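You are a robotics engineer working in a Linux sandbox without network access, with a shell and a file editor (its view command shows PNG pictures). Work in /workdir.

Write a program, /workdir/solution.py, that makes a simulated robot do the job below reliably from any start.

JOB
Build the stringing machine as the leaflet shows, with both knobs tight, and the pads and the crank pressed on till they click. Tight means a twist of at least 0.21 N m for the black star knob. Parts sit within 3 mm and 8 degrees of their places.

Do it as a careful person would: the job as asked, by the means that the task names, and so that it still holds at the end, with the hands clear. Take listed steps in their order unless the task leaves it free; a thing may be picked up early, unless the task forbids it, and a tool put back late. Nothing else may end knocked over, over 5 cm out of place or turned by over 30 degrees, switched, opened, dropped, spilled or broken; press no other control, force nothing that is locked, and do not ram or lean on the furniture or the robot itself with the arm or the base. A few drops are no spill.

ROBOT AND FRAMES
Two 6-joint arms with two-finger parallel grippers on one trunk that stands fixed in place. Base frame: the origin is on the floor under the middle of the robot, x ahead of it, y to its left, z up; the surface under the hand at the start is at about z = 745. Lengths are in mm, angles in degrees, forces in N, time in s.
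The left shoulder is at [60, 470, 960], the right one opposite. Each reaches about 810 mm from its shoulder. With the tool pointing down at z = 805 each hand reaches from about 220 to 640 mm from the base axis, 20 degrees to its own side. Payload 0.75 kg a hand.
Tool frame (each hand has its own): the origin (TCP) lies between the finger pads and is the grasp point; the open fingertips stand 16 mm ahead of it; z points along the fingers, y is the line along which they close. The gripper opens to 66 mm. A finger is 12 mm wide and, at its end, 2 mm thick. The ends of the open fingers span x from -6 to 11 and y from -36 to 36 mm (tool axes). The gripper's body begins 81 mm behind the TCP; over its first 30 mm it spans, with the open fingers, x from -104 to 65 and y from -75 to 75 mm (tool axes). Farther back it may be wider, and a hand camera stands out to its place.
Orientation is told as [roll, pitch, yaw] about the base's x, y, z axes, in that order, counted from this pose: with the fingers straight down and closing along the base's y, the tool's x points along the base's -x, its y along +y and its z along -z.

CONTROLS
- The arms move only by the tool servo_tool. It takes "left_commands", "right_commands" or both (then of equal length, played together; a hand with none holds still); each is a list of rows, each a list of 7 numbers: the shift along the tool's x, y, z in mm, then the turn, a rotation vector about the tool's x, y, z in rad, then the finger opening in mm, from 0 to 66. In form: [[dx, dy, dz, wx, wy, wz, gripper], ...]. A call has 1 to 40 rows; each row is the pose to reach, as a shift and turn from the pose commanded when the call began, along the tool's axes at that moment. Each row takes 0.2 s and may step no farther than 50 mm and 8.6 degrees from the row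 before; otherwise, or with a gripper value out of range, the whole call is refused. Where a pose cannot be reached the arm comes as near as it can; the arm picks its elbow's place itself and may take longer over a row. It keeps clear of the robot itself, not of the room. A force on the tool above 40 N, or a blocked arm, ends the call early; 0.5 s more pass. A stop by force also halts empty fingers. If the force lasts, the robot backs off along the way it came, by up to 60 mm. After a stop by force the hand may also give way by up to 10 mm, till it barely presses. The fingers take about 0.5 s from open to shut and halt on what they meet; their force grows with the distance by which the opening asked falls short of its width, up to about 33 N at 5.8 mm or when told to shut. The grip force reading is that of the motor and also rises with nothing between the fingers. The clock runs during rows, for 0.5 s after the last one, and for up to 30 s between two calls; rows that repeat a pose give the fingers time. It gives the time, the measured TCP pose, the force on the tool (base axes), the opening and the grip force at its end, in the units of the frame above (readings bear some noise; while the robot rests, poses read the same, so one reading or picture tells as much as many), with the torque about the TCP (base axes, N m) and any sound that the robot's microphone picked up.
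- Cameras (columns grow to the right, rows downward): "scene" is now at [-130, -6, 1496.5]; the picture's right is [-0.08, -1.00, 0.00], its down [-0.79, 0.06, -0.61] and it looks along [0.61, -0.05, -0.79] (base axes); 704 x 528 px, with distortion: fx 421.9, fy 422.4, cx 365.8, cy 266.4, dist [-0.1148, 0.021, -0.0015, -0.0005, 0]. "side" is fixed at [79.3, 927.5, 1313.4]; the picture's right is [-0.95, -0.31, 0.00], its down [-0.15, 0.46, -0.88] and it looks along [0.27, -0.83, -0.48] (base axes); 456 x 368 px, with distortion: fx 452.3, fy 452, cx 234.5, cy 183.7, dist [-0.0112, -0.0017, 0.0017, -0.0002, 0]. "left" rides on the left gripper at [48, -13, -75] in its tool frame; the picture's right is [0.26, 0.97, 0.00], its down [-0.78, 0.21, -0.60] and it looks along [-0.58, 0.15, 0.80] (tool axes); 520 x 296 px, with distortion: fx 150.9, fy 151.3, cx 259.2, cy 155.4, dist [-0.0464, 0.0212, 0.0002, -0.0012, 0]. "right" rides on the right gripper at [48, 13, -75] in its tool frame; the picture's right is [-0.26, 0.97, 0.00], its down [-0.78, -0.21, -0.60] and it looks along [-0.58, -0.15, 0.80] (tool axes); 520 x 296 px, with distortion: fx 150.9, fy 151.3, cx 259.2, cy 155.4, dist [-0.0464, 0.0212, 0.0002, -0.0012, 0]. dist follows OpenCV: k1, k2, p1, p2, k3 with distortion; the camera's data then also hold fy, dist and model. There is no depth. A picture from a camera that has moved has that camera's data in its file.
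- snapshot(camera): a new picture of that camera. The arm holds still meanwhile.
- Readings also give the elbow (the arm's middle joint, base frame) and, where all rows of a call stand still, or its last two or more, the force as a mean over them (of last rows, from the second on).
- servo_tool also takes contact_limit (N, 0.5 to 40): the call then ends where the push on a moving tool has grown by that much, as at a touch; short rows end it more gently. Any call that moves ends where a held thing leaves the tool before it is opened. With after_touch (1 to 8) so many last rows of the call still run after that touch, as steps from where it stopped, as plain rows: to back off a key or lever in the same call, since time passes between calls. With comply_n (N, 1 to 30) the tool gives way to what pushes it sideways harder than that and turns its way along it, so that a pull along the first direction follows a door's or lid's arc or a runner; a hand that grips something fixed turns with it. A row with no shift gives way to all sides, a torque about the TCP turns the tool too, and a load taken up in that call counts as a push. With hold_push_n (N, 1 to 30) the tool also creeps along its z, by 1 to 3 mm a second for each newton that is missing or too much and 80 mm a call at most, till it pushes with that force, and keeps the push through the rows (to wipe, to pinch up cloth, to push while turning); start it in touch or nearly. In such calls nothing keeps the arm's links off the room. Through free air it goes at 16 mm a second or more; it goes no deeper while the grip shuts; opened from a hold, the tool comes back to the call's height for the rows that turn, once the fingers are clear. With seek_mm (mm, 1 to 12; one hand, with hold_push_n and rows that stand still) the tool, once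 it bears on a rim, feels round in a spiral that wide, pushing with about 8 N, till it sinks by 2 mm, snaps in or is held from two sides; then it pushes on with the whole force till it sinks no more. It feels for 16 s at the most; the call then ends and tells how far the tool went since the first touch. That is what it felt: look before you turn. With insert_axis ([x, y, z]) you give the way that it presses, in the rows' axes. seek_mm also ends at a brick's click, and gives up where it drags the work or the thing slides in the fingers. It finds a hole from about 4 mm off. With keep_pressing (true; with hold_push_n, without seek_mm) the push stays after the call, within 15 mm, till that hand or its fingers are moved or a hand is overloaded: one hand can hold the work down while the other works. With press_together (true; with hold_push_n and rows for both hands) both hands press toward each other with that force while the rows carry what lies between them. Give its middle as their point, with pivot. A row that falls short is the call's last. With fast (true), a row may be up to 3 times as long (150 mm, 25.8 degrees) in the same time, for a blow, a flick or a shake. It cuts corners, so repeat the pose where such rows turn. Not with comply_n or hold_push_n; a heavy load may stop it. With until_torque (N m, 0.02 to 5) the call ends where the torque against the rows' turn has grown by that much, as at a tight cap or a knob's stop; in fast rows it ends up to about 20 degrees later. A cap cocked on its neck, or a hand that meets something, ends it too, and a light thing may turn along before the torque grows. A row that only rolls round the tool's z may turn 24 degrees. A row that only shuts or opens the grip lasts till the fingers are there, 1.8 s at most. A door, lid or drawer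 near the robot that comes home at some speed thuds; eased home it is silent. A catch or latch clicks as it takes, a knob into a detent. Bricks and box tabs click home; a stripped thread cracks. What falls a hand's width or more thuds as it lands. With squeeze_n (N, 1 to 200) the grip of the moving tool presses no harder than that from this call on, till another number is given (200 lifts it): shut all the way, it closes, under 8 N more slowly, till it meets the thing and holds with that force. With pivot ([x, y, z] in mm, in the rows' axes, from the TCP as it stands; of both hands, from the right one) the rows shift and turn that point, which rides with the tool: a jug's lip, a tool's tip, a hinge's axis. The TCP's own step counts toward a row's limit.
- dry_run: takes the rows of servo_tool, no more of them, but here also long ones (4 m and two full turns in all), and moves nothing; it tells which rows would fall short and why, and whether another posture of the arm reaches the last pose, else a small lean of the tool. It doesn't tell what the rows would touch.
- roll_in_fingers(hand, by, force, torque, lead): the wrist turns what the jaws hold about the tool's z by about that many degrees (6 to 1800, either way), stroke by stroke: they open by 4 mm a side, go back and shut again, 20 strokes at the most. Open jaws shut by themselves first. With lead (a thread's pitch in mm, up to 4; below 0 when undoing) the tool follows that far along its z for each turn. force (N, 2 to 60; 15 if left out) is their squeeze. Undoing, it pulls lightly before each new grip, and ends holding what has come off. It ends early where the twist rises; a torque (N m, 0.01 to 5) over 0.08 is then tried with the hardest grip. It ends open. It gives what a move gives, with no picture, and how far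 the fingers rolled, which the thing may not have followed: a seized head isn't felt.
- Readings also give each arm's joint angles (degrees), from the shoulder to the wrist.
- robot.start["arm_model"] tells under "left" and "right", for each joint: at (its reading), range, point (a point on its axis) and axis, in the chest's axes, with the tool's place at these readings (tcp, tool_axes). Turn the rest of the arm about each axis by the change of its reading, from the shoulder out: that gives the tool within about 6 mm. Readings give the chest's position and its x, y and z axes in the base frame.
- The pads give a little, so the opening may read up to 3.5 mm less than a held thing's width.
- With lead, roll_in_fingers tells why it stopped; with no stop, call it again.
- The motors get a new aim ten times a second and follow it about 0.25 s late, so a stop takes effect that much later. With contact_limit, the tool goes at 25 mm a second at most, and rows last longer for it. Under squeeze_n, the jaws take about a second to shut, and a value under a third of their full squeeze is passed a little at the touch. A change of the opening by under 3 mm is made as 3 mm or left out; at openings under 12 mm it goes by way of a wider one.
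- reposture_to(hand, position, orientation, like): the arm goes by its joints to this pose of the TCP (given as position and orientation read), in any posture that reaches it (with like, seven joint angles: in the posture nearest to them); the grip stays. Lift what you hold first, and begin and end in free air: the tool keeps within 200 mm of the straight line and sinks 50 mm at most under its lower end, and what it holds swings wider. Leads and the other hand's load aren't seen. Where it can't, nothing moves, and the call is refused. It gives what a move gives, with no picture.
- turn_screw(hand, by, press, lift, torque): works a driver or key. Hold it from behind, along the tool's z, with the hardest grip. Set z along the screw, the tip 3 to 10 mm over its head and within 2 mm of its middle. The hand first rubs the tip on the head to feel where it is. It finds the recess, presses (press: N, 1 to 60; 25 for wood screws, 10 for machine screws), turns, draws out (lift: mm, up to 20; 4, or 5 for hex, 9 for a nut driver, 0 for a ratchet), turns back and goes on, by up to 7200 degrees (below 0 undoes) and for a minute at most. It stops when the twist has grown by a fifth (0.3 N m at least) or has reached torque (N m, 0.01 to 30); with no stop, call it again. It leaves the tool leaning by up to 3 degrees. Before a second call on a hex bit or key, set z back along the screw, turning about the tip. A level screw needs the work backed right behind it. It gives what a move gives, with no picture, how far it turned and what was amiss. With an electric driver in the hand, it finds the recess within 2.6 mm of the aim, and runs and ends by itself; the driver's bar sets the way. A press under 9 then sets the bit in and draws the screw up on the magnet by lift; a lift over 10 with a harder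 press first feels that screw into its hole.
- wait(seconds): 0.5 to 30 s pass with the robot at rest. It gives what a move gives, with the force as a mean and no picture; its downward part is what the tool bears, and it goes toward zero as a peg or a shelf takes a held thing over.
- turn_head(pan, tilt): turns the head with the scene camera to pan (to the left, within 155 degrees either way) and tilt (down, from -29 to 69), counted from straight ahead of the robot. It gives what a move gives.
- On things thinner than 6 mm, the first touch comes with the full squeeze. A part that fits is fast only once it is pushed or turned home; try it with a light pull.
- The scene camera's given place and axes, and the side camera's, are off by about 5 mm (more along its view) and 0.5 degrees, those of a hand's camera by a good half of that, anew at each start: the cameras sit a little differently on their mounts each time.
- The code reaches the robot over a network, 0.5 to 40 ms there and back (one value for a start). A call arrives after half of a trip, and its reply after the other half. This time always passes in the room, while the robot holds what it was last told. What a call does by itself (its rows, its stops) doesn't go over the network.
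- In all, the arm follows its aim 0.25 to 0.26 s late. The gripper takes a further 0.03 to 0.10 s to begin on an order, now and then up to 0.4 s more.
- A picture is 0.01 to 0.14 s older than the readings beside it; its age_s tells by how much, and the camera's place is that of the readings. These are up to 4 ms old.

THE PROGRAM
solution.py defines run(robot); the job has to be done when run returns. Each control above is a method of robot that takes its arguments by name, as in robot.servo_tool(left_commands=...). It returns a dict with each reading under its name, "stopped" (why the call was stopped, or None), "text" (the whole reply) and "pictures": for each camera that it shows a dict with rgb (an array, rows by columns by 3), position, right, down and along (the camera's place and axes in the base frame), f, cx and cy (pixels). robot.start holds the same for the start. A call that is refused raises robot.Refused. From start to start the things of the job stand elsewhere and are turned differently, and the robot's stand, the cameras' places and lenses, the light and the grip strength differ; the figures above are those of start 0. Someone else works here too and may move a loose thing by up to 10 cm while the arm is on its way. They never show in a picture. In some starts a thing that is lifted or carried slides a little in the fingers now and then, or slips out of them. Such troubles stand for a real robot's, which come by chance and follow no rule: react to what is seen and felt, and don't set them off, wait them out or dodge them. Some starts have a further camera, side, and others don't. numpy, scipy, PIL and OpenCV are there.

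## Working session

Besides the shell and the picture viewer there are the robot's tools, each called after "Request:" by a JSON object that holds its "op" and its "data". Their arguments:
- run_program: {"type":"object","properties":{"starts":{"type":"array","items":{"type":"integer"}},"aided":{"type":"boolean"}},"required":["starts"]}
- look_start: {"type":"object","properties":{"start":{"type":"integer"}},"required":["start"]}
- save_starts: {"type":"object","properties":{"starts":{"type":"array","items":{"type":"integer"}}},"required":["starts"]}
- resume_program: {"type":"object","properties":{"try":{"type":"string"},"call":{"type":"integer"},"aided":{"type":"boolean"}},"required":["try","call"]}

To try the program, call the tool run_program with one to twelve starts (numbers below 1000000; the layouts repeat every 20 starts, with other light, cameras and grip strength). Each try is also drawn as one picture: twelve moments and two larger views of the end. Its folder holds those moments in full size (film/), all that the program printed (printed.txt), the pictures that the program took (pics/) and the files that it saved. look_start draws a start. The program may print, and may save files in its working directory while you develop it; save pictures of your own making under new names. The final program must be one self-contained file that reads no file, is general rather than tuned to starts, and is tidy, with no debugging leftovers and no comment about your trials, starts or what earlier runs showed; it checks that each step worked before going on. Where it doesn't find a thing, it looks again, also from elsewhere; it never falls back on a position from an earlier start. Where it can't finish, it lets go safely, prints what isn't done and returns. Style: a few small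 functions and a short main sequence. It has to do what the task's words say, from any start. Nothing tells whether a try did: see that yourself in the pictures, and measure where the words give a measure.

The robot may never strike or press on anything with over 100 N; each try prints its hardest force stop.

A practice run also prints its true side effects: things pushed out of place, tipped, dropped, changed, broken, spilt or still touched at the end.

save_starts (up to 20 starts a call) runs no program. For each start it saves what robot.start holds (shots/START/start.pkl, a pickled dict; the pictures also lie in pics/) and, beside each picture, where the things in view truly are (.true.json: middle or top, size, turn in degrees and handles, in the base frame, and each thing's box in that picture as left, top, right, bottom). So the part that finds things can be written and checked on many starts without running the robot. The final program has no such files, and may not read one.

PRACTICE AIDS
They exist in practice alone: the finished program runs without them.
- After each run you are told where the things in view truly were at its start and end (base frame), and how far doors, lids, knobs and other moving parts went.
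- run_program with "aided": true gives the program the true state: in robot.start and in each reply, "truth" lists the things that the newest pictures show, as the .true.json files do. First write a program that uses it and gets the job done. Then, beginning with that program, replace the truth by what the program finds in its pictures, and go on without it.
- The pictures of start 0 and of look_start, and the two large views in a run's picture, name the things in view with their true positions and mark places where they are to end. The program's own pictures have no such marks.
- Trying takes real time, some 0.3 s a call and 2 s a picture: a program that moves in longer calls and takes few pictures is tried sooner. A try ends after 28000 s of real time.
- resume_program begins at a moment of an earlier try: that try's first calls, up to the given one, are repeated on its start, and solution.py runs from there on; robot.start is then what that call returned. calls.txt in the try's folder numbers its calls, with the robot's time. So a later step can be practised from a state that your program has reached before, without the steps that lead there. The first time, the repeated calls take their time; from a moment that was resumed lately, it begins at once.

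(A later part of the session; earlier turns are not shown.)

```bash
cd /workdir; cat src/h_search.py src/b_view.py
```

```text
# ---------------------------------------------------------------- finding loose parts

CELL, BINS = 3.0, 8
FLOORS = (TABLE, TABLE + BOARD, TABLE + DECK)


def paints(view, base):
    """For each pixel, how much it looks like each of the parts' colours."""
    if view.paints is not None:
        return view.paints
    red, green, blue = np.moveaxis((view.smooth + 3) / (table_grey(view, base) + 3), 2, 0)
    light = (red + green + blue) / 3

    def over(value, limit, spread):
        return np.clip((value - limit) / spread + 0.5, 0, 1)

    plain = over(blue / red, 0.68, 0.2) * over(red / blue, 0.75, 0.2) * over(red / green, 0.8, 0.1)
    view.paints = np.dstack([over(red / green, 1.8, 0.4), over(green / blue, 2.15, 0.5) * over(green / red, 0.62, 0.1),
                             over(green / red, 1.25, 0.2) * over(green / blue, 1.2, 0.2), plain * over(-light, -0.55, 0.15),
                             plain * over(light, 0.55, 0.15), over(red / blue, 1.5, 0.3) * over(green / red, 0.6, 0.1)])
    return view.paints


class Evidence:
    """Colours and level edges in a grid of cells over the table, as a mean over several pictures."""

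    def __init__(self, world, views, spots, height):
        self.corner = np.r_[spots[:, :2].min(0) - 60, TABLE]
        xs, ys = (np.arange(self.corner[k], spots[:, k].max() + 60, CELL) for k in (0, 1))
        self.grid = np.stack(np.meshgrid(xs, ys, indexing="ij"), -1)
        self.wanted = cKDTree(spots[:, :2]).query(self.grid)[0] < 50
        sums = np.zeros((int(height / CELL) + 1, len(xs), len(ys), 9), np.float32)
        for view in views:
            layers = np.dstack([paints(view, world.base), view.free_of(world.furniture[:1] + world.built)]).astype(np.float32)
            for k, total in enumerate(sums):
                points = level(self.grid[::4, ::4].reshape(-1, 2) + 1.5 * CELL, TABLE + k * CELL)
                rays = points - view.pose[:3, 3]
                span = np.linalg.norm(rays, axis=1)
                worth = np.minimum(view.focal[0] / span, 0.7) ** 2 * np.clip(-rays[:, 2] / span * 2 - 0.9, 0, 1)
                coarse = np.c_[view.pixels(points), worth].reshape(*self.grid[::4, ::4].shape[:2], 3).astype(np.float32)
                fine = cv2.resize(coarse, None, fx=4, fy=4)[:len(xs), :len(ys)]
                where = np.ascontiguousarray(fine[..., :2])
                colours = cv2.remap(view.smooth, where, None, cv2.INTER_LINEAR, borderMode=cv2.BORDER_REPLICATE)
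                shares = np.dstack([cv2.remap(part, where, None, cv2.INTER_LINEAR) for part in (layers[..., :4], layers[..., 4:])])
                total += np.dstack([shares[..., :6], *self.steps(colours), 1 + 0 * fine[..., 2]]) * (shares[..., 6:] * fine[..., 2:])
        means = np.moveaxis(sums[..., :8] / (sums[..., 8:] + 0.08), -1, 0)
        turns = np.arange(BINS) * 2 * np.pi / BINS
        self.maps = np.array([*means[:6], *(means[6] * np.cos(t) + means[7] * np.sin(t) for t in turns)], np.float32)

    @staticmethod
    def steps(colours):
        """The strength of the edges times the cosine and the sine of twice their heading."""
        dx, dy = (cv2.Sobel(np.sqrt(colours), cv2.CV_32F, *order) for order in ((0, 1), (1, 0)))
        xx, yy, xy = (cv2.transform(a * b, np.ones((1, 3))) for a, b in ((dx, dx), (dy, dy), (dx, dy)))
        return (yy - xx) / (xx + yy + 12), -2 * xy / (xx + yy + 12)

    def score(self, kind, at):
        """How well the part fits at each cell, set at the given pose from there."""
        shape, turn = kind.shape, at[:3, :3]
        tangents = shape.tangents @ turn.T
        rows = np.flatnonzero(shape.sharp & (abs(tangents[:, 2]) < 0.3) & (np.maximum(shape.n0 @ turn[2], shape.n1 @ turn[2]) > 0.7))
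        rows = rows[shape.hides(turn[2] * 1e3, shape.points[rows]) == 0]
        rows = rows[::len(rows) // 70 + 1]
        headings = np.round(np.arctan2(tangents[rows, 1], tangents[rows, 0]) / np.pi * BINS).astype(int) % BINS
        halo = carry(at, kind.halo)
        worth = 0.4 if kind.colour in (PALE, BROWN) else 1.0
        total = np.zeros(self.grid.shape[:2], np.float32)
        for points, channels, weight in ((carry(at, shape.points[rows]), 6 + headings, len(rows) / (len(rows) + 20)),
                                         (carry(at, kind.core), [kind.colour] * 99, worth),
                                         (halo[halo[:, 2] > 0], [kind.colour] * 99, -worth * (worth == 1))):
            for (i, j, k), channel in zip(np.round(points / CELL).astype(int), channels):
                cut = self.maps[channel, min(k, self.maps.shape[1] - 1), max(i, 0):, max(j, 0):]
                part = total[max(-i, 0):, max(-j, 0):][:len(cut), :cut.shape[1]]
                part += cut[:len(part), :part.shape[1]] * np.float32(weight / len(points))
        return total

    def likely(self, kind, floors, count):
        """For the best few places, the best pose in each way of lying."""
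        tries = []
        for rest in kind.rests:
            period = 360 / kind.turns if abs(rest[2, 2]) > 0.9 else 360
            yaws = np.arange(0, period, min(20, 330 / kind.shape.radius) if period > 15 else period)
            poses = [laid(kind.shape, spin(Z * yaw * DEG) @ rest, floor - TABLE) for yaw in yaws for floor in floors]
            scores = np.array([self.score(kind, at) for at in poses])
            tries.append((scores.max(0), scores.argmax(0), poses))
        best, places = np.where(self.wanted, np.max([t[0] for t in tries], 0), -9), []
        for _ in range(count):
            apart = np.linalg.norm(self.grid - self.grid[np.unravel_index(best.argmax(), best.shape)], axis=2)
            cells = [np.unravel_index(np.where(apart < 12, scores, -9).argmax(), apart.shape) for scores, _, _ in tries]
            places += [shifted(poses[which[cell]], np.r_[self.grid[cell], TABLE])
                       for cell, (scores, which, poses) in zip(cells, tries) if scores[cell] > max(0.75 * best.max(), 0.4)]
            best[apart < max(16, 0.5 * kind.shape.radius)] = -9
        return places

    def rule_out(self, part):
        """Nothing else lies where this part does."""
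        points = carry(part.pose, part.shape.points)[:, :2]
        self.wanted &= cKDTree(points).query(self.grid, distance_upper_bound=9)[0] > 8


def laid(shape, axes, floor):
    """The pose with these axes that has the shape's middle over the origin and its lowest point on the floor."""
    return pose(np.r_[-(axes @ shape.middle)[:2], floor - (shape.corners @ axes[2]).min()], axes)


def leanings(world, shape, at):
    """The pose set down on what is under it: as it is and, across an edge, also tipped toward the lower side."""
    middle, ways = carry(at, shape.middle), level(circle(1), 0)
    heights = world.ground(middle + ways * min(shape.radius, 50))
    downhill = unit((heights.mean() - heights) @ ways)
    poses = []
    for tilt in (0, 8, 18) if np.ptp(heights) else (0,):
        turned = pose(middle) @ pose(axes=spin(np.cross(Z, downhill) * tilt * DEG)) @ pose(-middle) @ at
        points = carry(turned, shape.points)
        poses.append(shifted(turned, Z * (world.ground(points) - points[:, 2]).max()))
    return poses + [at] if abs(poses[0][2, 3] - at[2, 3]) > 3 else poses


def refit(world, part, views):
    """Fits a loose part to several pictures, lays it exactly level if it nearly is, and notes its merit."""
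    kind, blockers = part.kind, world.things([part]) + world.furniture[:1]
    part.guess, part.sure = part.pose, sureness([6, 6, 4], [10, 10, 15])
    fit(views, [part], blockers, (5, 3, 2, 1.5), still=True)
    if kind.reversible and part.pose[2, 2] < 0:
        part.pose = part.pose @ pose(2 * part.shape.middle, ON_HEAD)
    axes = part.pose[:3, :3]
    up = max((like[:3, :3] @ rest[2] for rest in kind.rests for like in kind.likes), key=lambda up: up @ axes[2])
    floor = min(FLOORS, key=lambda z: abs(z - carry(part.pose, part.shape.corners)[:, 2].min()))
    even = shifted(laid(part.shape, spin(np.cross(axes @ up, Z)) @ axes, floor), part.middle() * [1, 1, 0])
    part.even = abs(carry(even - part.pose, part.shape.corners)[:, 2]).max() < 2.8
    if part.even:
        part.pose = part.guess = even
        part.sure = sureness([4, 4, 0.05], [0.05, 0.05, 10])
        fit(views, [part], blockers, (2, 1.5), still=True)
    part.sure, part.views, part.merit = None, views, merit(world, part, views)
    return part


def merit(world, part, views):
    """How well the pictures bear the part out, in its edges and its colour; 0 to 1."""
    blockers = world.things([part]) + world.furniture[:1]
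    borne, shown = agreement(views, [part], blockers)
    core, shares = carry(part.pose, part.kind.core), [0.5]
    for view in views:
        pixels = view.pixels(core)
        column, row = pixels[view.inside(pixels) & view.unhidden(core, blockers + view.blockers)].round().astype(int).T
        shares += list(paints(view, world.base)[row, column, part.kind.colour])
    return borne / (shown + 3) * min(1, 0.4 + np.mean(shares))


def improved(world, part, views):
    """The part refitted, also turned by quarters about its thickest piece or slid along its length if that fits better."""
    best, centre = refit(world, Part(part.kind, part.pose), views), pose(part.kind.core.mean(0))
    changes = [centre @ pose(axes=spin(turn * 90 * DEG)) @ inverse(centre) for turn in (X, -X, Y, -Y, 2 * X, 2 * Y, Z / 3)
               if len(part.kind.rests) > 1] + [pose(X * by) for by in (-30, -20, -10, 10, 20, 30) if part.shape is BAR]
    for _ in range(2):
        start = best
        for change in changes:
            best = max(best, refit(world, Part(part.kind, start.pose @ change), views), key=lambda p: p.merit)
        if best.merit < start.merit + 0.03:
            break
    return best


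def best_views(views, spot, count=6):
    views = [view for view in views if view.inside(view.pixels(spot[None]), 8)[0] and view.unhidden(spot[None], view.blockers)[0]]
    return sorted(views, key=lambda view: np.sum((view.pose[:3, 3] - spot) ** 2) ** 1.5
                  / view.focal[0] ** 2 / max(view.pose[2, 3] - spot[2], 1))[:count]


def has_room(world, part):
    core = carry(part.pose, part.kind.core)
    return all(other.shape.distance(carry(inverse(other.pose), core), 0) > -1.5 for other in world.things())


def find_parts(world, views, spots, floors=FLOORS[:2]):
    """Adds to the loose parts those that are missing and that the views show near the spots."""
    evidence = Evidence(world, views, spots, max(floors) - TABLE + 48)
    for part in world.loose:
        evidence.rule_out(part)
    for kind in filter(world.lacking, KINDS.values()):
        found = []
        for at in evidence.likely(kind, floors, world.lacking(kind) + 2):
            seen = best_views(views, carry(at, kind.shape.middle))
            found += [refit(world, Part(kind, start), seen) for start in leanings(world, kind.shape, at) if seen]
        for part in sorted(found, key=lambda p: -p.merit):
            if world.lacking(kind) and part.merit > 0.3 and has_room(world, part):
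                part = part if part.plain() else improved(world, part, part.views)
                if part.merit > 0.42:
                    world.loose.append(part)
                    evidence.rule_out(part)


# ---------------------------------------------------------------- pictures and edge fitting


class Body:
    """A shape at a pose. sure (6 x 6) weighs a step away from the pose in guess; None fixes the pose.

    With a parent, guess is told in the parent's frame.
    """

    def __init__(self, shape, at, sure=None, margin=-0.25):
        self.shape, self.pose, self.guess, self.sure, self.margin = shape, at, at, sure, margin
        self.parent = None


def sureness(shift, turn):
    """The weights for spreads in mm and in degrees, each one value or three."""
    return np.diag(1 / np.r_[np.ones(3) * shift, np.ones(3) * turn * DEG] ** 2)


class View:
    """A picture with its lens and the camera's pose."""

    def __init__(self, picture):
        self.rgb = picture["rgb"]
        self.smooth = cv2.GaussianBlur(self.rgb.astype(np.float32), (0, 0), 0.7)
        self.focal = np.array([picture["f"], picture.get("fy", picture["f"])])
        self.centre = np.array([picture["cx"], picture["cy"]])
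        self.dist = np.array(picture.get("dist", np.zeros(5)), float)
        axes = np.array([picture["right"], picture["down"], picture["along"]], float).T
        self.told = pose(picture["position"], Rotation.from_matrix(axes).as_matrix())
        self.pose = self.guess = self.told
        self.sure, self.parent, self.paints, self.blockers = None, None, None, []

    def pixels(self, points):
        local = carry(inverse(self.pose), points)
        depth = np.maximum(local[:, 2], 1e-3)
        x, y = local[:, 0] / depth, local[:, 1] / depth
        k1, k2, p1, p2, k3 = self.dist
        r2 = x * x + y * y
        gain = 1 + r2 * (k1 + r2 * (k2 + r2 * k3))
        bent = np.c_[x * gain + 2 * p1 * x * y + p2 * (r2 + 2 * x * x),
                     y * gain + 2 * p2 * x * y + p1 * (r2 + 2 * y * y)]
        return np.clip(bent * self.focal + self.centre, -1e4, 1e4)

    def rays(self, pixels):
        lens = np.array([[self.focal[0], 0, self.centre[0]], [0, self.focal[1], self.centre[1]], [0, 0, 1]])
        straight = cv2.undistortPointsIter(np.asarray(pixels, float).reshape(-1, 1, 2), lens, self.dist,
                                           None, None, (3, 30, 1e-8)).reshape(-1, 2)
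        return np.c_[straight, np.ones(len(straight))] @ self.pose[:3, :3].T

    def on_level(self, pixels, z):
        rays = self.rays(pixels)
        return self.pose[:3, 3] + rays * ((z - self.pose[2, 3]) / rays[:, 2])[:, None]

    def inside(self, pixels, border=3):
        size = np.array(self.rgb.shape[1::-1])
        return ((pixels > border) & (pixels < size - 1 - border)).all(1)

    def colours(self, pixels):
        where = pixels.reshape(len(pixels), -1, 2).astype(np.float32)
        found = cv2.remap(self.smooth, where, None, cv2.INTER_LINEAR, borderMode=cv2.BORDER_REPLICATE)
        return found.reshape(*pixels.shape[:-1], 3)

    def unhidden(self, points, bodies):
        seen = np.ones(len(points), bool)
        for body in bodies:
            back = inverse(body.pose)
            seen &= ~body.shape.hides(carry(back, self.pose[:3, 3]), carry(back, points), body.margin)
        return seen

    def free_of(self, bodies):
        """A mask of the pixels that neither the fingers nor the bodies cover."""
        height, width = self.rgb.shape[:2]
        pixels = np.stack(np.meshgrid(np.arange(1.5, width, 4), np.arange(1.5, height, 4)), -1)
        free = self.unhidden(self.pose[:3, 3] + self.rays(pixels) * 2000, [*bodies, *self.blockers])
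        return cv2.resize(cv2.erode(free.reshape(pixels.shape[:2]).astype(np.float32), None), (width, height))

    def shows(self, points):
        """Which points it shows from near by and from well above."""
        rays = points - self.pose[:3, 3]
        return (self.inside(self.pixels(points), 12) & self.unhidden(points, self.blockers)
                & (np.linalg.norm(rays, axis=1) < 400) & (unit(rays)[:, 2] < -0.55))


class Edges:
    """The edge samples of some bodies that a view shows, and the picture's edges near them."""

    def __init__(self, view, bodies, blockers=(), outline=False):
        self.view, self.bodies = view, bodies
        picks = [body.shape.facing(carry(inverse(body.pose), view.pose[:3, 3]), outline) for body in bodies]
        self.owner = np.concatenate([np.full(len(p), i) for i, p in enumerate(picks)])
        self.index = np.concatenate(picks)
        self.local = np.vstack([b.shape.points[p] for b, p in zip(bodies, picks)])
        steps = np.vstack([b.shape.tangents[p] * b.shape.lengths[p, None] @ b.pose[:3, :3].T
                           for b, p in zip(bodies, picks)])
        points = self.points()
        self.at = view.pixels(points)
        along = (view.pixels(points + 0.1 * steps) - self.at) * 10
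        self.normal = unit(along[:, ::-1] * [1, -1])
        self.weight = np.minimum(np.linalg.norm(along, axis=1) / 3, 1)
        self.keep(view.inside(self.at))
        self.keep(view.unhidden(self.points(), [*bodies, *blockers, *view.blockers]))

    def keep(self, rows):
        for name in ("owner", "index", "local", "at", "normal", "weight"):
            setattr(self, name, getattr(self, name)[rows])

    def points(self):
        poses = np.array([body.pose for body in self.bodies])[self.owner]
        return np.einsum("nij,nj->ni", poses[:, :3, :3], self.local) + poses[:, :3, 3]

    def search(self, reach):
        """Notes each step in colour along the samples' normals, within reach pixels."""
        offsets = np.arange(-np.ceil(reach) - 1.5, np.ceil(reach) + 1.6, 0.5)
        line = self.at[:, None] + self.normal[:, None] * offsets[:, None]
        beside = (self.normal[:, ::-1] * [1, -1])[:, None]
        colours = sum(self.view.colours(line + beside * k) for k in (-1, 0, 1)) / 3
        slope = np.linalg.norm(colours[:, 2:] - colours[:, :-2], axis=2)
        slope /= np.sqrt(colours[:, 1:-1].mean(2) / 150 + 0.25)
        low, mid, high = slope[:, :-2], slope[:, 1:-1], slope[:, 2:]
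        self.found = offsets[2:-2] + 0.25 * (low - high) / np.minimum(low - 2 * mid + high, -1e-6)
        self.strength = np.where((mid > low) & (mid >= high), np.clip((mid - 3) / 12, 0, 1), 0)
        self.strength *= np.sqrt(mid / (slope.max(1, keepdims=True) + 1e-6))
        self.found = np.where(self.strength > 0, self.found, 0)

    def misfit(self, points, tolerance):
        """Each sample's distance from its likeliest edge in pixels, and the trust in that edge."""
        moved = ((self.view.pixels(points) - self.at) * self.normal).sum(1)
        apart = self.found - moved[:, None]
        trust = self.strength / (1 + (apart / tolerance) ** 2) ** 2
        rows, best = np.arange(len(points)), trust.argmax(1)
        return apart[rows, best], trust[rows, best]

    def slopes(self, points):
        """How each sample's pixel moves along its normal for a shift of its point."""
        axes = self.view.pose[:3, :3]
        local = (points - self.view.pose[:3, 3]) @ axes
        scaled = self.normal * self.view.focal / local[:, 2:]
        return np.c_[scaled, -(scaled * local[:, :2]).sum(1) / local[:, 2]] @ axes.T


def equations(found, free, tolerance, arm):
    """The normal equations of the edges for a step of each free thing and, last, of the arm's errors."""
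    slots = {id(thing): slice(6 * k, 6 * k + 6) for k, thing in enumerate(free)}
    size = 6 * len(free) + (len(arm.errors) if arm else 0)
    weights, pull = np.zeros((size, size)), np.zeros(size)
    for edges in found:
        points, view = edges.points(), edges.view
        apart, trust = edges.misfit(points, tolerance)
        slopes, effect = edges.slopes(points), np.zeros((len(points), size))
        for thing, share in [(view, -1)] + [(b, edges.owner[:, None] == k) for k, b in enumerate(edges.bodies)]:
            if id(thing) in slots:
                effect[:, slots[id(thing)]] = share * np.c_[slopes, np.cross(points - thing.pose[:3, 3], slopes)]
        if arm:
            effect[:, 6 * len(free):] = effect[:, slots[id(view)]] @ arm.camera_steps(view.joints)[1]
        weighed = effect.T * (trust * edges.weight / (0.4 + 0.4 * tolerance ** 2))
        weights, pull = weights + weighed @ effect, pull + weighed @ apart
    for thing in free:
        effect, guess = np.zeros((6, size)), thing.parent.pose @ thing.guess if thing.parent else thing.guess
        effect[:, slots[id(thing)]] = np.eye(6)
        if id(thing.parent) in slots:
            effect[:, slots[id(thing.parent)]] = -levered(guess[:3, 3] - thing.parent.pose[:3, 3])
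        weighed = effect.T @ thing.sure
        weights, pull = weights + weighed @ effect, pull - weighed @ gap_between(thing.pose, guess)
    if arm:
        weights[6 * len(free):, 6 * len(free):] += np.diag(ERROR_SPREADS ** -2)
        pull[6 * len(free):] -= arm.errors * ERROR_SPREADS ** -2
    return weights, pull


def fit(views, bodies, blockers=(), reaches=(4, 2.5, 1.5), outline=False, arm=None, still=False):
    """Moves the free bodies, the free views unless still, and the arm's errors till model and pictures agree.

    Gives the covariance of all that was free.
    """
    free = [thing for thing in (*bodies, *(() if still else views)) if thing.sure is not None]
    for reach in reaches:
        found = [edges for edges in (Edges(view, bodies, blockers, outline) for view in views) if len(edges.at)]
        for edges in found:
            edges.search(reach)
        for tolerance in (0.7 * reach, 0.5 * reach, 0.35 * reach):
            weights, pull = equations(found, free, tolerance, arm)
            step = np.linalg.solve(weights, pull)
            for k, thing in enumerate(free):
                thing.pose = nudged(thing.pose, step[6 * k:6 * k + 6])
            if arm:
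                arm.correct(step[6 * len(free):], views)
    return np.linalg.inv(weights)


def agreement(views, bodies, blockers=()):
    """The length of model edge that the pictures bear out, and the length in view, in steps of 3 pixels."""
    borne, shown = 0.0, 1e-6
    for view in views:
        edges = Edges(view, bodies, blockers)
        if len(edges.at):
            edges.search(1.5)
            borne += edges.misfit(edges.points(), 1.2)[1] @ edges.weight
            shown += edges.weight.sum()
    return borne, shown
```

```bash
cd /workdir; cp -r src src_bak3; cat ih3.py | head -50; cat t10.py; cat src/c_kin.py | sed -n 1,53p; cat ed.py mk.sh
```

```text
from ih import *
ims=[];n_ok=0
for s,n,kind,lean,g,e,k,tool,pre in first_sights('028',('tower','knob')):
    bad=abs(g[2])>2.2 or abs(g[0])>2.1
    if bad or (kind=='knob' and (n_ok:=n_ok+1)<=4):
        v=view_of(e);b=Body(KINDS[kind].shape,tool@pre)
        for q in v.blockers: q.margin=.5
        ims.append(draw(v,[b],4 if kind=='knob' else 2,around(v,carry(b.pose,b.shape.middle),36 if kind=='knob' else 72),gam=.5,tag='%s %d l%s %s'%(s,n,lean,'BAD'*int(bad))))
grid(ims[:12],6,'v/rv.png')
from ds import *
import sys
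def truth_parts(w,T):
    out=[]
    for t in T:
        if t['name'] not in NAMES: continue
        k=KINDS[NAMES[t['name']]];c=np.array(t['centre'],float)
        if any(p.kind is k and np.linalg.norm(p.middle()-c)<5 for p in out): continue
        R=spin(Z*t['yaw']*DEG)
        if t['tilt']>45: R=R@(k.rests[1] if k.name=='crank' else spin(Z*np.pi/2)@k.rests[1])
        p=Part(k,laid(k.shape,R,0));p.pose=shifted(p.pose,c*[1,1,0]);L=leanings(w,k.shape,p.pose);p.pose=min(L[:3],key=lambda a:abs(carry(a,k.shape.middle)[2]-c[2]));out.append(p)
    return out+[Part(KINDS['holder'],w.boards[0].pose@flat(-105,-65,9))]
def lean(t): return int(np.degrees(np.arccos(np.clip(-t[2,2],-1,1))))
if __name__=='__main__':
 for s in map(int,sys.argv[1:]):
    w,T=dry_world(s);w.loose=truth_parts(w,T);o='';t0=time.time()
    for st in leaflet():
        seat=st.seat(w);side=st.side(w);beside=[];h=''
        if side:
            hold=holding_pose(w,w.arms[int(side>0)],seat[:3,3])
            if hold is None: h='NOH'
            else:
                beside=hand_at(hold,0)
                if lean(hold)>35: h='h%d'%lean(hold)
        part=max((p for p in w.loose if p.kind is st.kind),key=lambda p:p.middle()[1]*side)
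        goal=Station(w,part,seat,st.entries[0]+22,False,side,beside);cost,legs=next_leg(w,part,goal)
        o+=' %s%s'%(st.kind.name[:3],'%.0f'%cost)
        if cost>18: o+='('+','.join('%s%d>%d'%('LR'[a],lean(f.tools[f.choice(a,g)[1:]]),lean(t.tools[t.choice(a,g)[1:]])) for f,t,a,g in legs)+')'
        w.loose.remove(part);o+=h
        part.pose=seat;st.part=part;w.built.append(part)
        if st.kind.name=='knob':
            try: k=plan_strokes(w,w.arms[int(side<0)],part,seat,beside);o+='[%d,%d]'%(k.span,lean(k.grip))
            except Setback: o+='[NOSTROKE]'
    print(s,'%.0fs'%(time.time()-t0),o,flush=True)


# ---------------------------------------------------------------- the arms' kinematics

HAND_LENGTH = 199.7
LINKS = np.array([[0, 0, 0], [60, 0, 300], [0, 0, 0], [0, 0, 300], [0, 0, 0], [0, 0, HAND_LENGTH]])
JOINT_RANGE = np.array([[-175, -104, 2, -175, -105, -175], [175, 70, 178, 175, 126, 175]]) * DEG
POINTING_DOWN = np.diag([-1.0, 1, -1])


def shoulder(side):
    """side is 1 for the left arm and -1 for the right."""
    return np.array([60, 470 * side, 960.0])


def chain(side, joints):
    """The tool's pose, and each joint's axis and a point on it."""
    axes, points, turn, place = [], [], np.eye(3), shoulder(side)
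    for axis, angle, link in zip((-side * Z, Y, Y, -side * Z, Y, -side * Z), joints, LINKS):
        axes.append(turn @ axis)
        points.append(place)
        turn = turn @ spin(axis * angle)
        place = place + turn @ link
    return pose(place, turn), np.array(axes), np.array(points)


def joints_for(side, tool):
    """The elbow-up joint angles for a tool pose, or for a stack of them; out of reach, those of the stretched arm."""
    x, y, z = np.moveaxis(tool[..., :3, 3] - HAND_LENGTH * tool[..., :3, 2] - shoulder(side), -1, 0)
    azimuth, reach = np.arctan2(y, x), np.hypot(x, y)
    upper, crook = np.hypot(60, 300), np.arctan2(60, 300)
    bend = np.arccos(np.clip((reach ** 2 + z ** 2 - upper ** 2 - 300 ** 2) / (600 * upper), -1, 1))
    lift = np.arctan2(reach, z) - np.arctan2(300 * np.sin(bend), upper + 300 * np.cos(bend))
    ca, sa, cp, sp = np.cos(azimuth), np.sin(azimuth), np.cos(lift + bend), np.sin(lift + bend)
    forearm = np.stack([cp * ca, cp * sa, -sp, -sa, ca, 0 * ca, sp * ca, sp * sa, cp], -1).reshape(*x.shape, 3, 3)
    rest = forearm @ tool[..., :3, :3]
    return np.stack([-side * azimuth, lift - crook, bend + crook, -side * np.arctan2(rest[..., 1, 2], rest[..., 0, 2]),
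                     np.arccos(np.clip(rest[..., 2, 2], -1, 1)), -side * np.arctan2(rest[..., 2, 1], -rest[..., 2, 0])], -1)


def joint_steps(side, joints, point):
    """The step (6 x 6) that a point riding with the hand makes for each joint's turn."""
    _, axes, points = chain(side, joints)
    return np.c_[np.cross(axes, point - points), axes].T


def pose_as_read(position, orientation):
    return pose(position, Rotation.from_euler("xyz", orientation, degrees=True).as_matrix() @ POINTING_DOWN)


def camera_mount(side):
    axes = np.array([[side * 0.256, 0.9667, 0], [-0.7755, side * 0.2053, -0.597], [-0.5772, side * 0.1528, 0.8022]])
    return pose((48, -13 * side, -75), Rotation.from_matrix(axes.T).as_matrix())
def sub(f,*pairs):
    p='/workdir/'+(f if '/' in f or f=='dbg.py' else 'src/'+f);s=open(p).read()
    for a,b in zip(pairs[::2],pairs[1::2]):
        assert s.count(a)==1,(f,s.count(a),a);s=s.replace(a,b)
    open(p,'w').write(s)
#!/bin/bash
# mk.sh extra.py : solution.py = src/*.py + extra
cat src/*.py > solution.py; [ -n "$1" ] && cat "$1" >> solution.py; python3 -c "import ast;ast.parse(open('solution.py').read())"
```

```bash
cd /workdir; grep -n "^def \|^class \|^    def " src/a_geom.py src/f_base.py; sed -n 1,22p src/a_geom.py; grep -n "def circle" -A6 src/a_geom.py; grep -n "def parked" -A12 src/*.py | cut -c1-170; free -m
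```

```text
src/a_geom.py:16:def unit(v):
src/a_geom.py:20:def spin(vector):
src/a_geom.py:24:def spin_of(matrix):
src/a_geom.py:28:def pose(place=(0, 0, 0), axes=None):
src/a_geom.py:36:def flat(x, y, z, yaw=0.0):
src/a_geom.py:40:def inverse(p):
src/a_geom.py:44:def carry(p, points):
src/a_geom.py:48:def nudged(p, step):
src/a_geom.py:53:def shifted(p, shift):
src/a_geom.py:57:def gap_between(p, origin):
src/a_geom.py:62:def levered(lever):
src/a_geom.py:69:def yaw_of(p):
src/a_geom.py:73:def wrapped(angle, period=2 * np.pi):
src/a_geom.py:80:def circle(radius, at=(0, 0), sides=32):
src/a_geom.py:85:def oblong(x0, x1, y0, y1):
src/a_geom.py:89:def square(side, at=(0, 0)):
src/a_geom.py:93:def level(outline, z):
src/a_geom.py:97:def prism(outline, z0, z1):
src/a_geom.py:101:def rod(radius, z0, z1, at=(0, 0), chamfer=0.0):
src/a_geom.py:107:class Shape:
src/a_geom.py:110:    def __init__(self, solids, rims=(), spacing=2.5):
src/a_geom.py:141:    def facing(self, eye, outline=False):
src/a_geom.py:147:    def hides(self, eye, points, margin=-0.25):
src/a_geom.py:169:    def distance(self, points, within):
src/a_geom.py:179:def clearance(bodies, others, within=25.0):
src/f_base.py:6:def blue_of(view):
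src/f_base.py:11:def largest(mask):
src/f_base.py:16:def find_base(view):
src/f_base.py:34:def table_grey(view, base):
src/f_base.py:45:def wood_of(view, base):
src/f_base.py:50:def find_boards(view, base):
src/f_base.py:71:def hand_axes(arm, spot, out=0.0, aside=0.0, roll=0.0):
src/f_base.py:78:def looking(arm, spot, axes, distance):
src/f_base.py:84:def leeway(joints):
src/f_base.py:89:def in_reach(arm, tool):
src/f_base.py:94:def parked(side):
src/f_base.py:99:def calibration_views(arm, base, turn):
src/f_base.py:115:def calibrate(arm, views, base, boards):
import contextlib
import itertools
import re

import cv2
import numpy as np
from scipy.spatial import ConvexHull, cKDTree
from scipy.spatial.transform import Rotation

X, Y, Z = np.eye(3)
DEG = np.pi / 180

# ---------------------------------------------------------------- poses (4 x 4 matrices, mm)


def unit(v):
    return v / np.maximum(np.linalg.norm(v, axis=-1, keepdims=True), 1e-12)


def spin(vector):
    return cv2.Rodrigues(np.asarray(vector, float))[0]

80:def circle(radius, at=(0, 0), sides=32):
81-    angles = (np.arange(sides) + 0.5) * 2 * np.pi / sides
82-    return radius * (1 + 3.3 / sides ** 2) * np.c_[np.cos(angles), np.sin(angles)] + at
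83-
84-
85-def oblong(x0, x1, y0, y1):
86-    return np.array([[x0, y0], [x1, y0], [x1, y1], [x0, y1]], float)
src/f_base.py:94:def parked(side):
src/f_base.py-95-    axes = spin(Z * side * 40 * DEG) @ POINTING_DOWN
src/f_base.py-96-    return joints_for(side, pose((275, 650 * side, 1010), axes))
src/f_base.py-97-
src/f_base.py-98-
src/f_base.py-99-def calibration_views(arm, base, turn):
src/f_base.py-100-    """Hand pictures of the base and the nearer board from many sides."""
src/f_base.py-101-    near = np.array([-100, 0, DECK]) if arm.side > 0 else np.array([190, 0, DECK])
src/f_base.py-102-    views = []
src/f_base.py-103-    for along, across, out, aside, roll, distance in (
src/f_base.py-104-            (-190, 70, 15, 10, 90, 270), (-190, -60, -10, -15, 0, 260), (-170, -120, -5, 10, -110, 260),
src/f_base.py-105-            (-150, 60, 25, 15, -60, 270), (0, 0, 20, 20, -130, 260), (100, 0, 35, -15, -60, 250),
src/f_base.py-106-            (100, 0, 35, 10, 30, 240), (0, 0, 15, -20, 130, 250), (0, 0, 15, 0, 60, 290), (-60, -130, 5, 0, 0, 260)):
               total        used        free      shared  buff/cache   available
Mem:            3984         316        3714          13         154        3668
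Swap:              0           0           0
```

```bash
cd /workdir; cat ih.py | cut -c1-260; grep -n "rounded" -B1 -A6 ih2.py | cut -c1-260 | head -40; sed -n 101,140p src/a_geom.py
```

```text
from rv import *
import re
def first_sights(pat,kinds):
    for d in sorted(glob.glob('runs/%s*'%pat)):
        if not os.path.exists(d+'/views.pkl'): continue
        k=load_run(os.path.basename(d));kind=None
        for l in open(d+'/trace.txt'):
            m=re.search(r'take (\w+) \w+ True.*lean (\d+)',l)
            if m: kind,lean=m[1],m[2]
            m=re.search(r'sight in_hand \[(.*?)\]',l)
            if m and kind:
                g=np.array([float(x) for x in m[1].split()])*[1,1,1,DEG,DEG,DEG];n=int(l.split('/')[0]);e=[e for e in k['views'] if e['n']==n][0]
                if kind in kinds and e['src']:
                    h=e['held'][e['hand']=='right'];mount=nudged(camera_mount(1 if e['hand']=='left' else -1),k['errors'][e['hand']=='right'][12:])
                    yield d[-2:],n,kind,lean,g,e,k,e['pose']@inverse(mount),nudged(h[1],-g)
                kind=None
if __name__=='__main__':
    ims=[]
    for s,n,kind,lean,g,e,k,tool,pre in first_sights('028',('pad','pin')):
        if abs(g[2])>2.5 or len(ims)%4==3:
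            v=view_of(e);b=Body(KINDS[kind].shape,tool@pre);v.blockers=[]
            ims.append(draw(v,[b],4,around(v,carry(b.pose,b.shape.middle),36),tag='%s %d l%s z%.0f'%(s,n,lean,g[2])))
    grid(ims[:12],6,'v/rv.png')
2-np.set_printoptions(precision=1,suppress=True,linewidth=200)
3:def rounded(r,z0,z1,c):
4-    return np.vstack([level(circle(r),z0)]+[level(circle(r-c*(1-np.cos(a))),z1-c+c*np.sin(a)) for a in np.radians([0,22,45,68,90])])
5:ALT={'pad':Shape([rounded(9,0,20,1.6)]),'pin':Shape([rounded(10,22.3,42,1.3),rod(3.8,0,22.3)])}
6-def go(v,shape,tool,prior):
7-    axes=np.kron(np.eye(2),tool[:3,:3]);at=tool@prior;S=[]
8-    sure=np.linalg.inv(np.linalg.inv(axes@sureness([.6,.5,.3],[.4,.8,.7])@axes.T)+np.diag([0,0,1.,0,0,0]))
9-    for slid in (0,2.5,5,7.5,10):
10-        b=Body(shape,shifted(at,-Z*slid),sure);fit([v],[b],(),(2.5,1.5),still=True);S.append((np.divide(*agreement([v],[b])),b.pose))
11-    T=[]
def rod(radius, z0, z1, at=(0, 0), chamfer=0.0):
    sides = 32 if radius > 9.5 else 16
    body = prism(circle(radius, at, sides), z0, z1 - chamfer)
    return np.r_[body, level(circle(radius - chamfer, at, sides), z1)] if chamfer else body


class Shape:
    """Convex solids (point sets) and rims (outline, height, facing) that show as edges."""

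    def __init__(self, solids, rims=(), spacing=2.5):
        self.solids, lines = [], []
        for points in solids:
            hull = ConvexHull(points)
            planes = hull.equations[np.unique(hull.equations.round(5) + 0.0, axis=0, return_index=True)[1]]
            middle = (points.min(0) + points.max(0)) / 2
            self.solids.append((planes, middle, np.linalg.norm(points - middle, axis=1).max()))
            for i, (corners, others) in enumerate(zip(hull.simplices, hull.neighbors)):
                for k, j in enumerate(others):
                    n0, n1 = hull.equations[i, :3], hull.equations[j, :3]
                    if i < j and n0 @ n1 < 0.9999:
                        a, b = points[np.delete(corners, k)]
                        lines.append((a, b, n0, n1))
        for outline, z, facing in rims:
            ring = level(outline, z)
            lines += [(a, b, Z * facing, Z * 0) for a, b in zip(ring, np.roll(ring, -1, 0))]
        samples = []
        for a, b, n0, n1 in lines:
            length = np.linalg.norm(b - a)
            count = int(np.ceil(length / spacing - 0.01)) or 1
            samples += [np.r_[a + (b - a) * (k + 0.5) / count, (b - a) / length, n0, n1, length / count]
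                        for k in range(count)]
        samples = np.array(samples)
        self.points, self.tangents, self.n0, self.n1 = np.split(samples[:, :12], 4, axis=1)
        self.lengths = samples[:, 12]
        self.sharp = (self.n0 * self.n1).sum(1) < 0.8
        self.hulls = list(solids)
        self.corners = np.vstack(solids)
        self.middle = (self.corners.min(0) + self.corners.max(0)) / 2
        self.radius = np.linalg.norm(self.corners - self.middle, axis=1).max()
```

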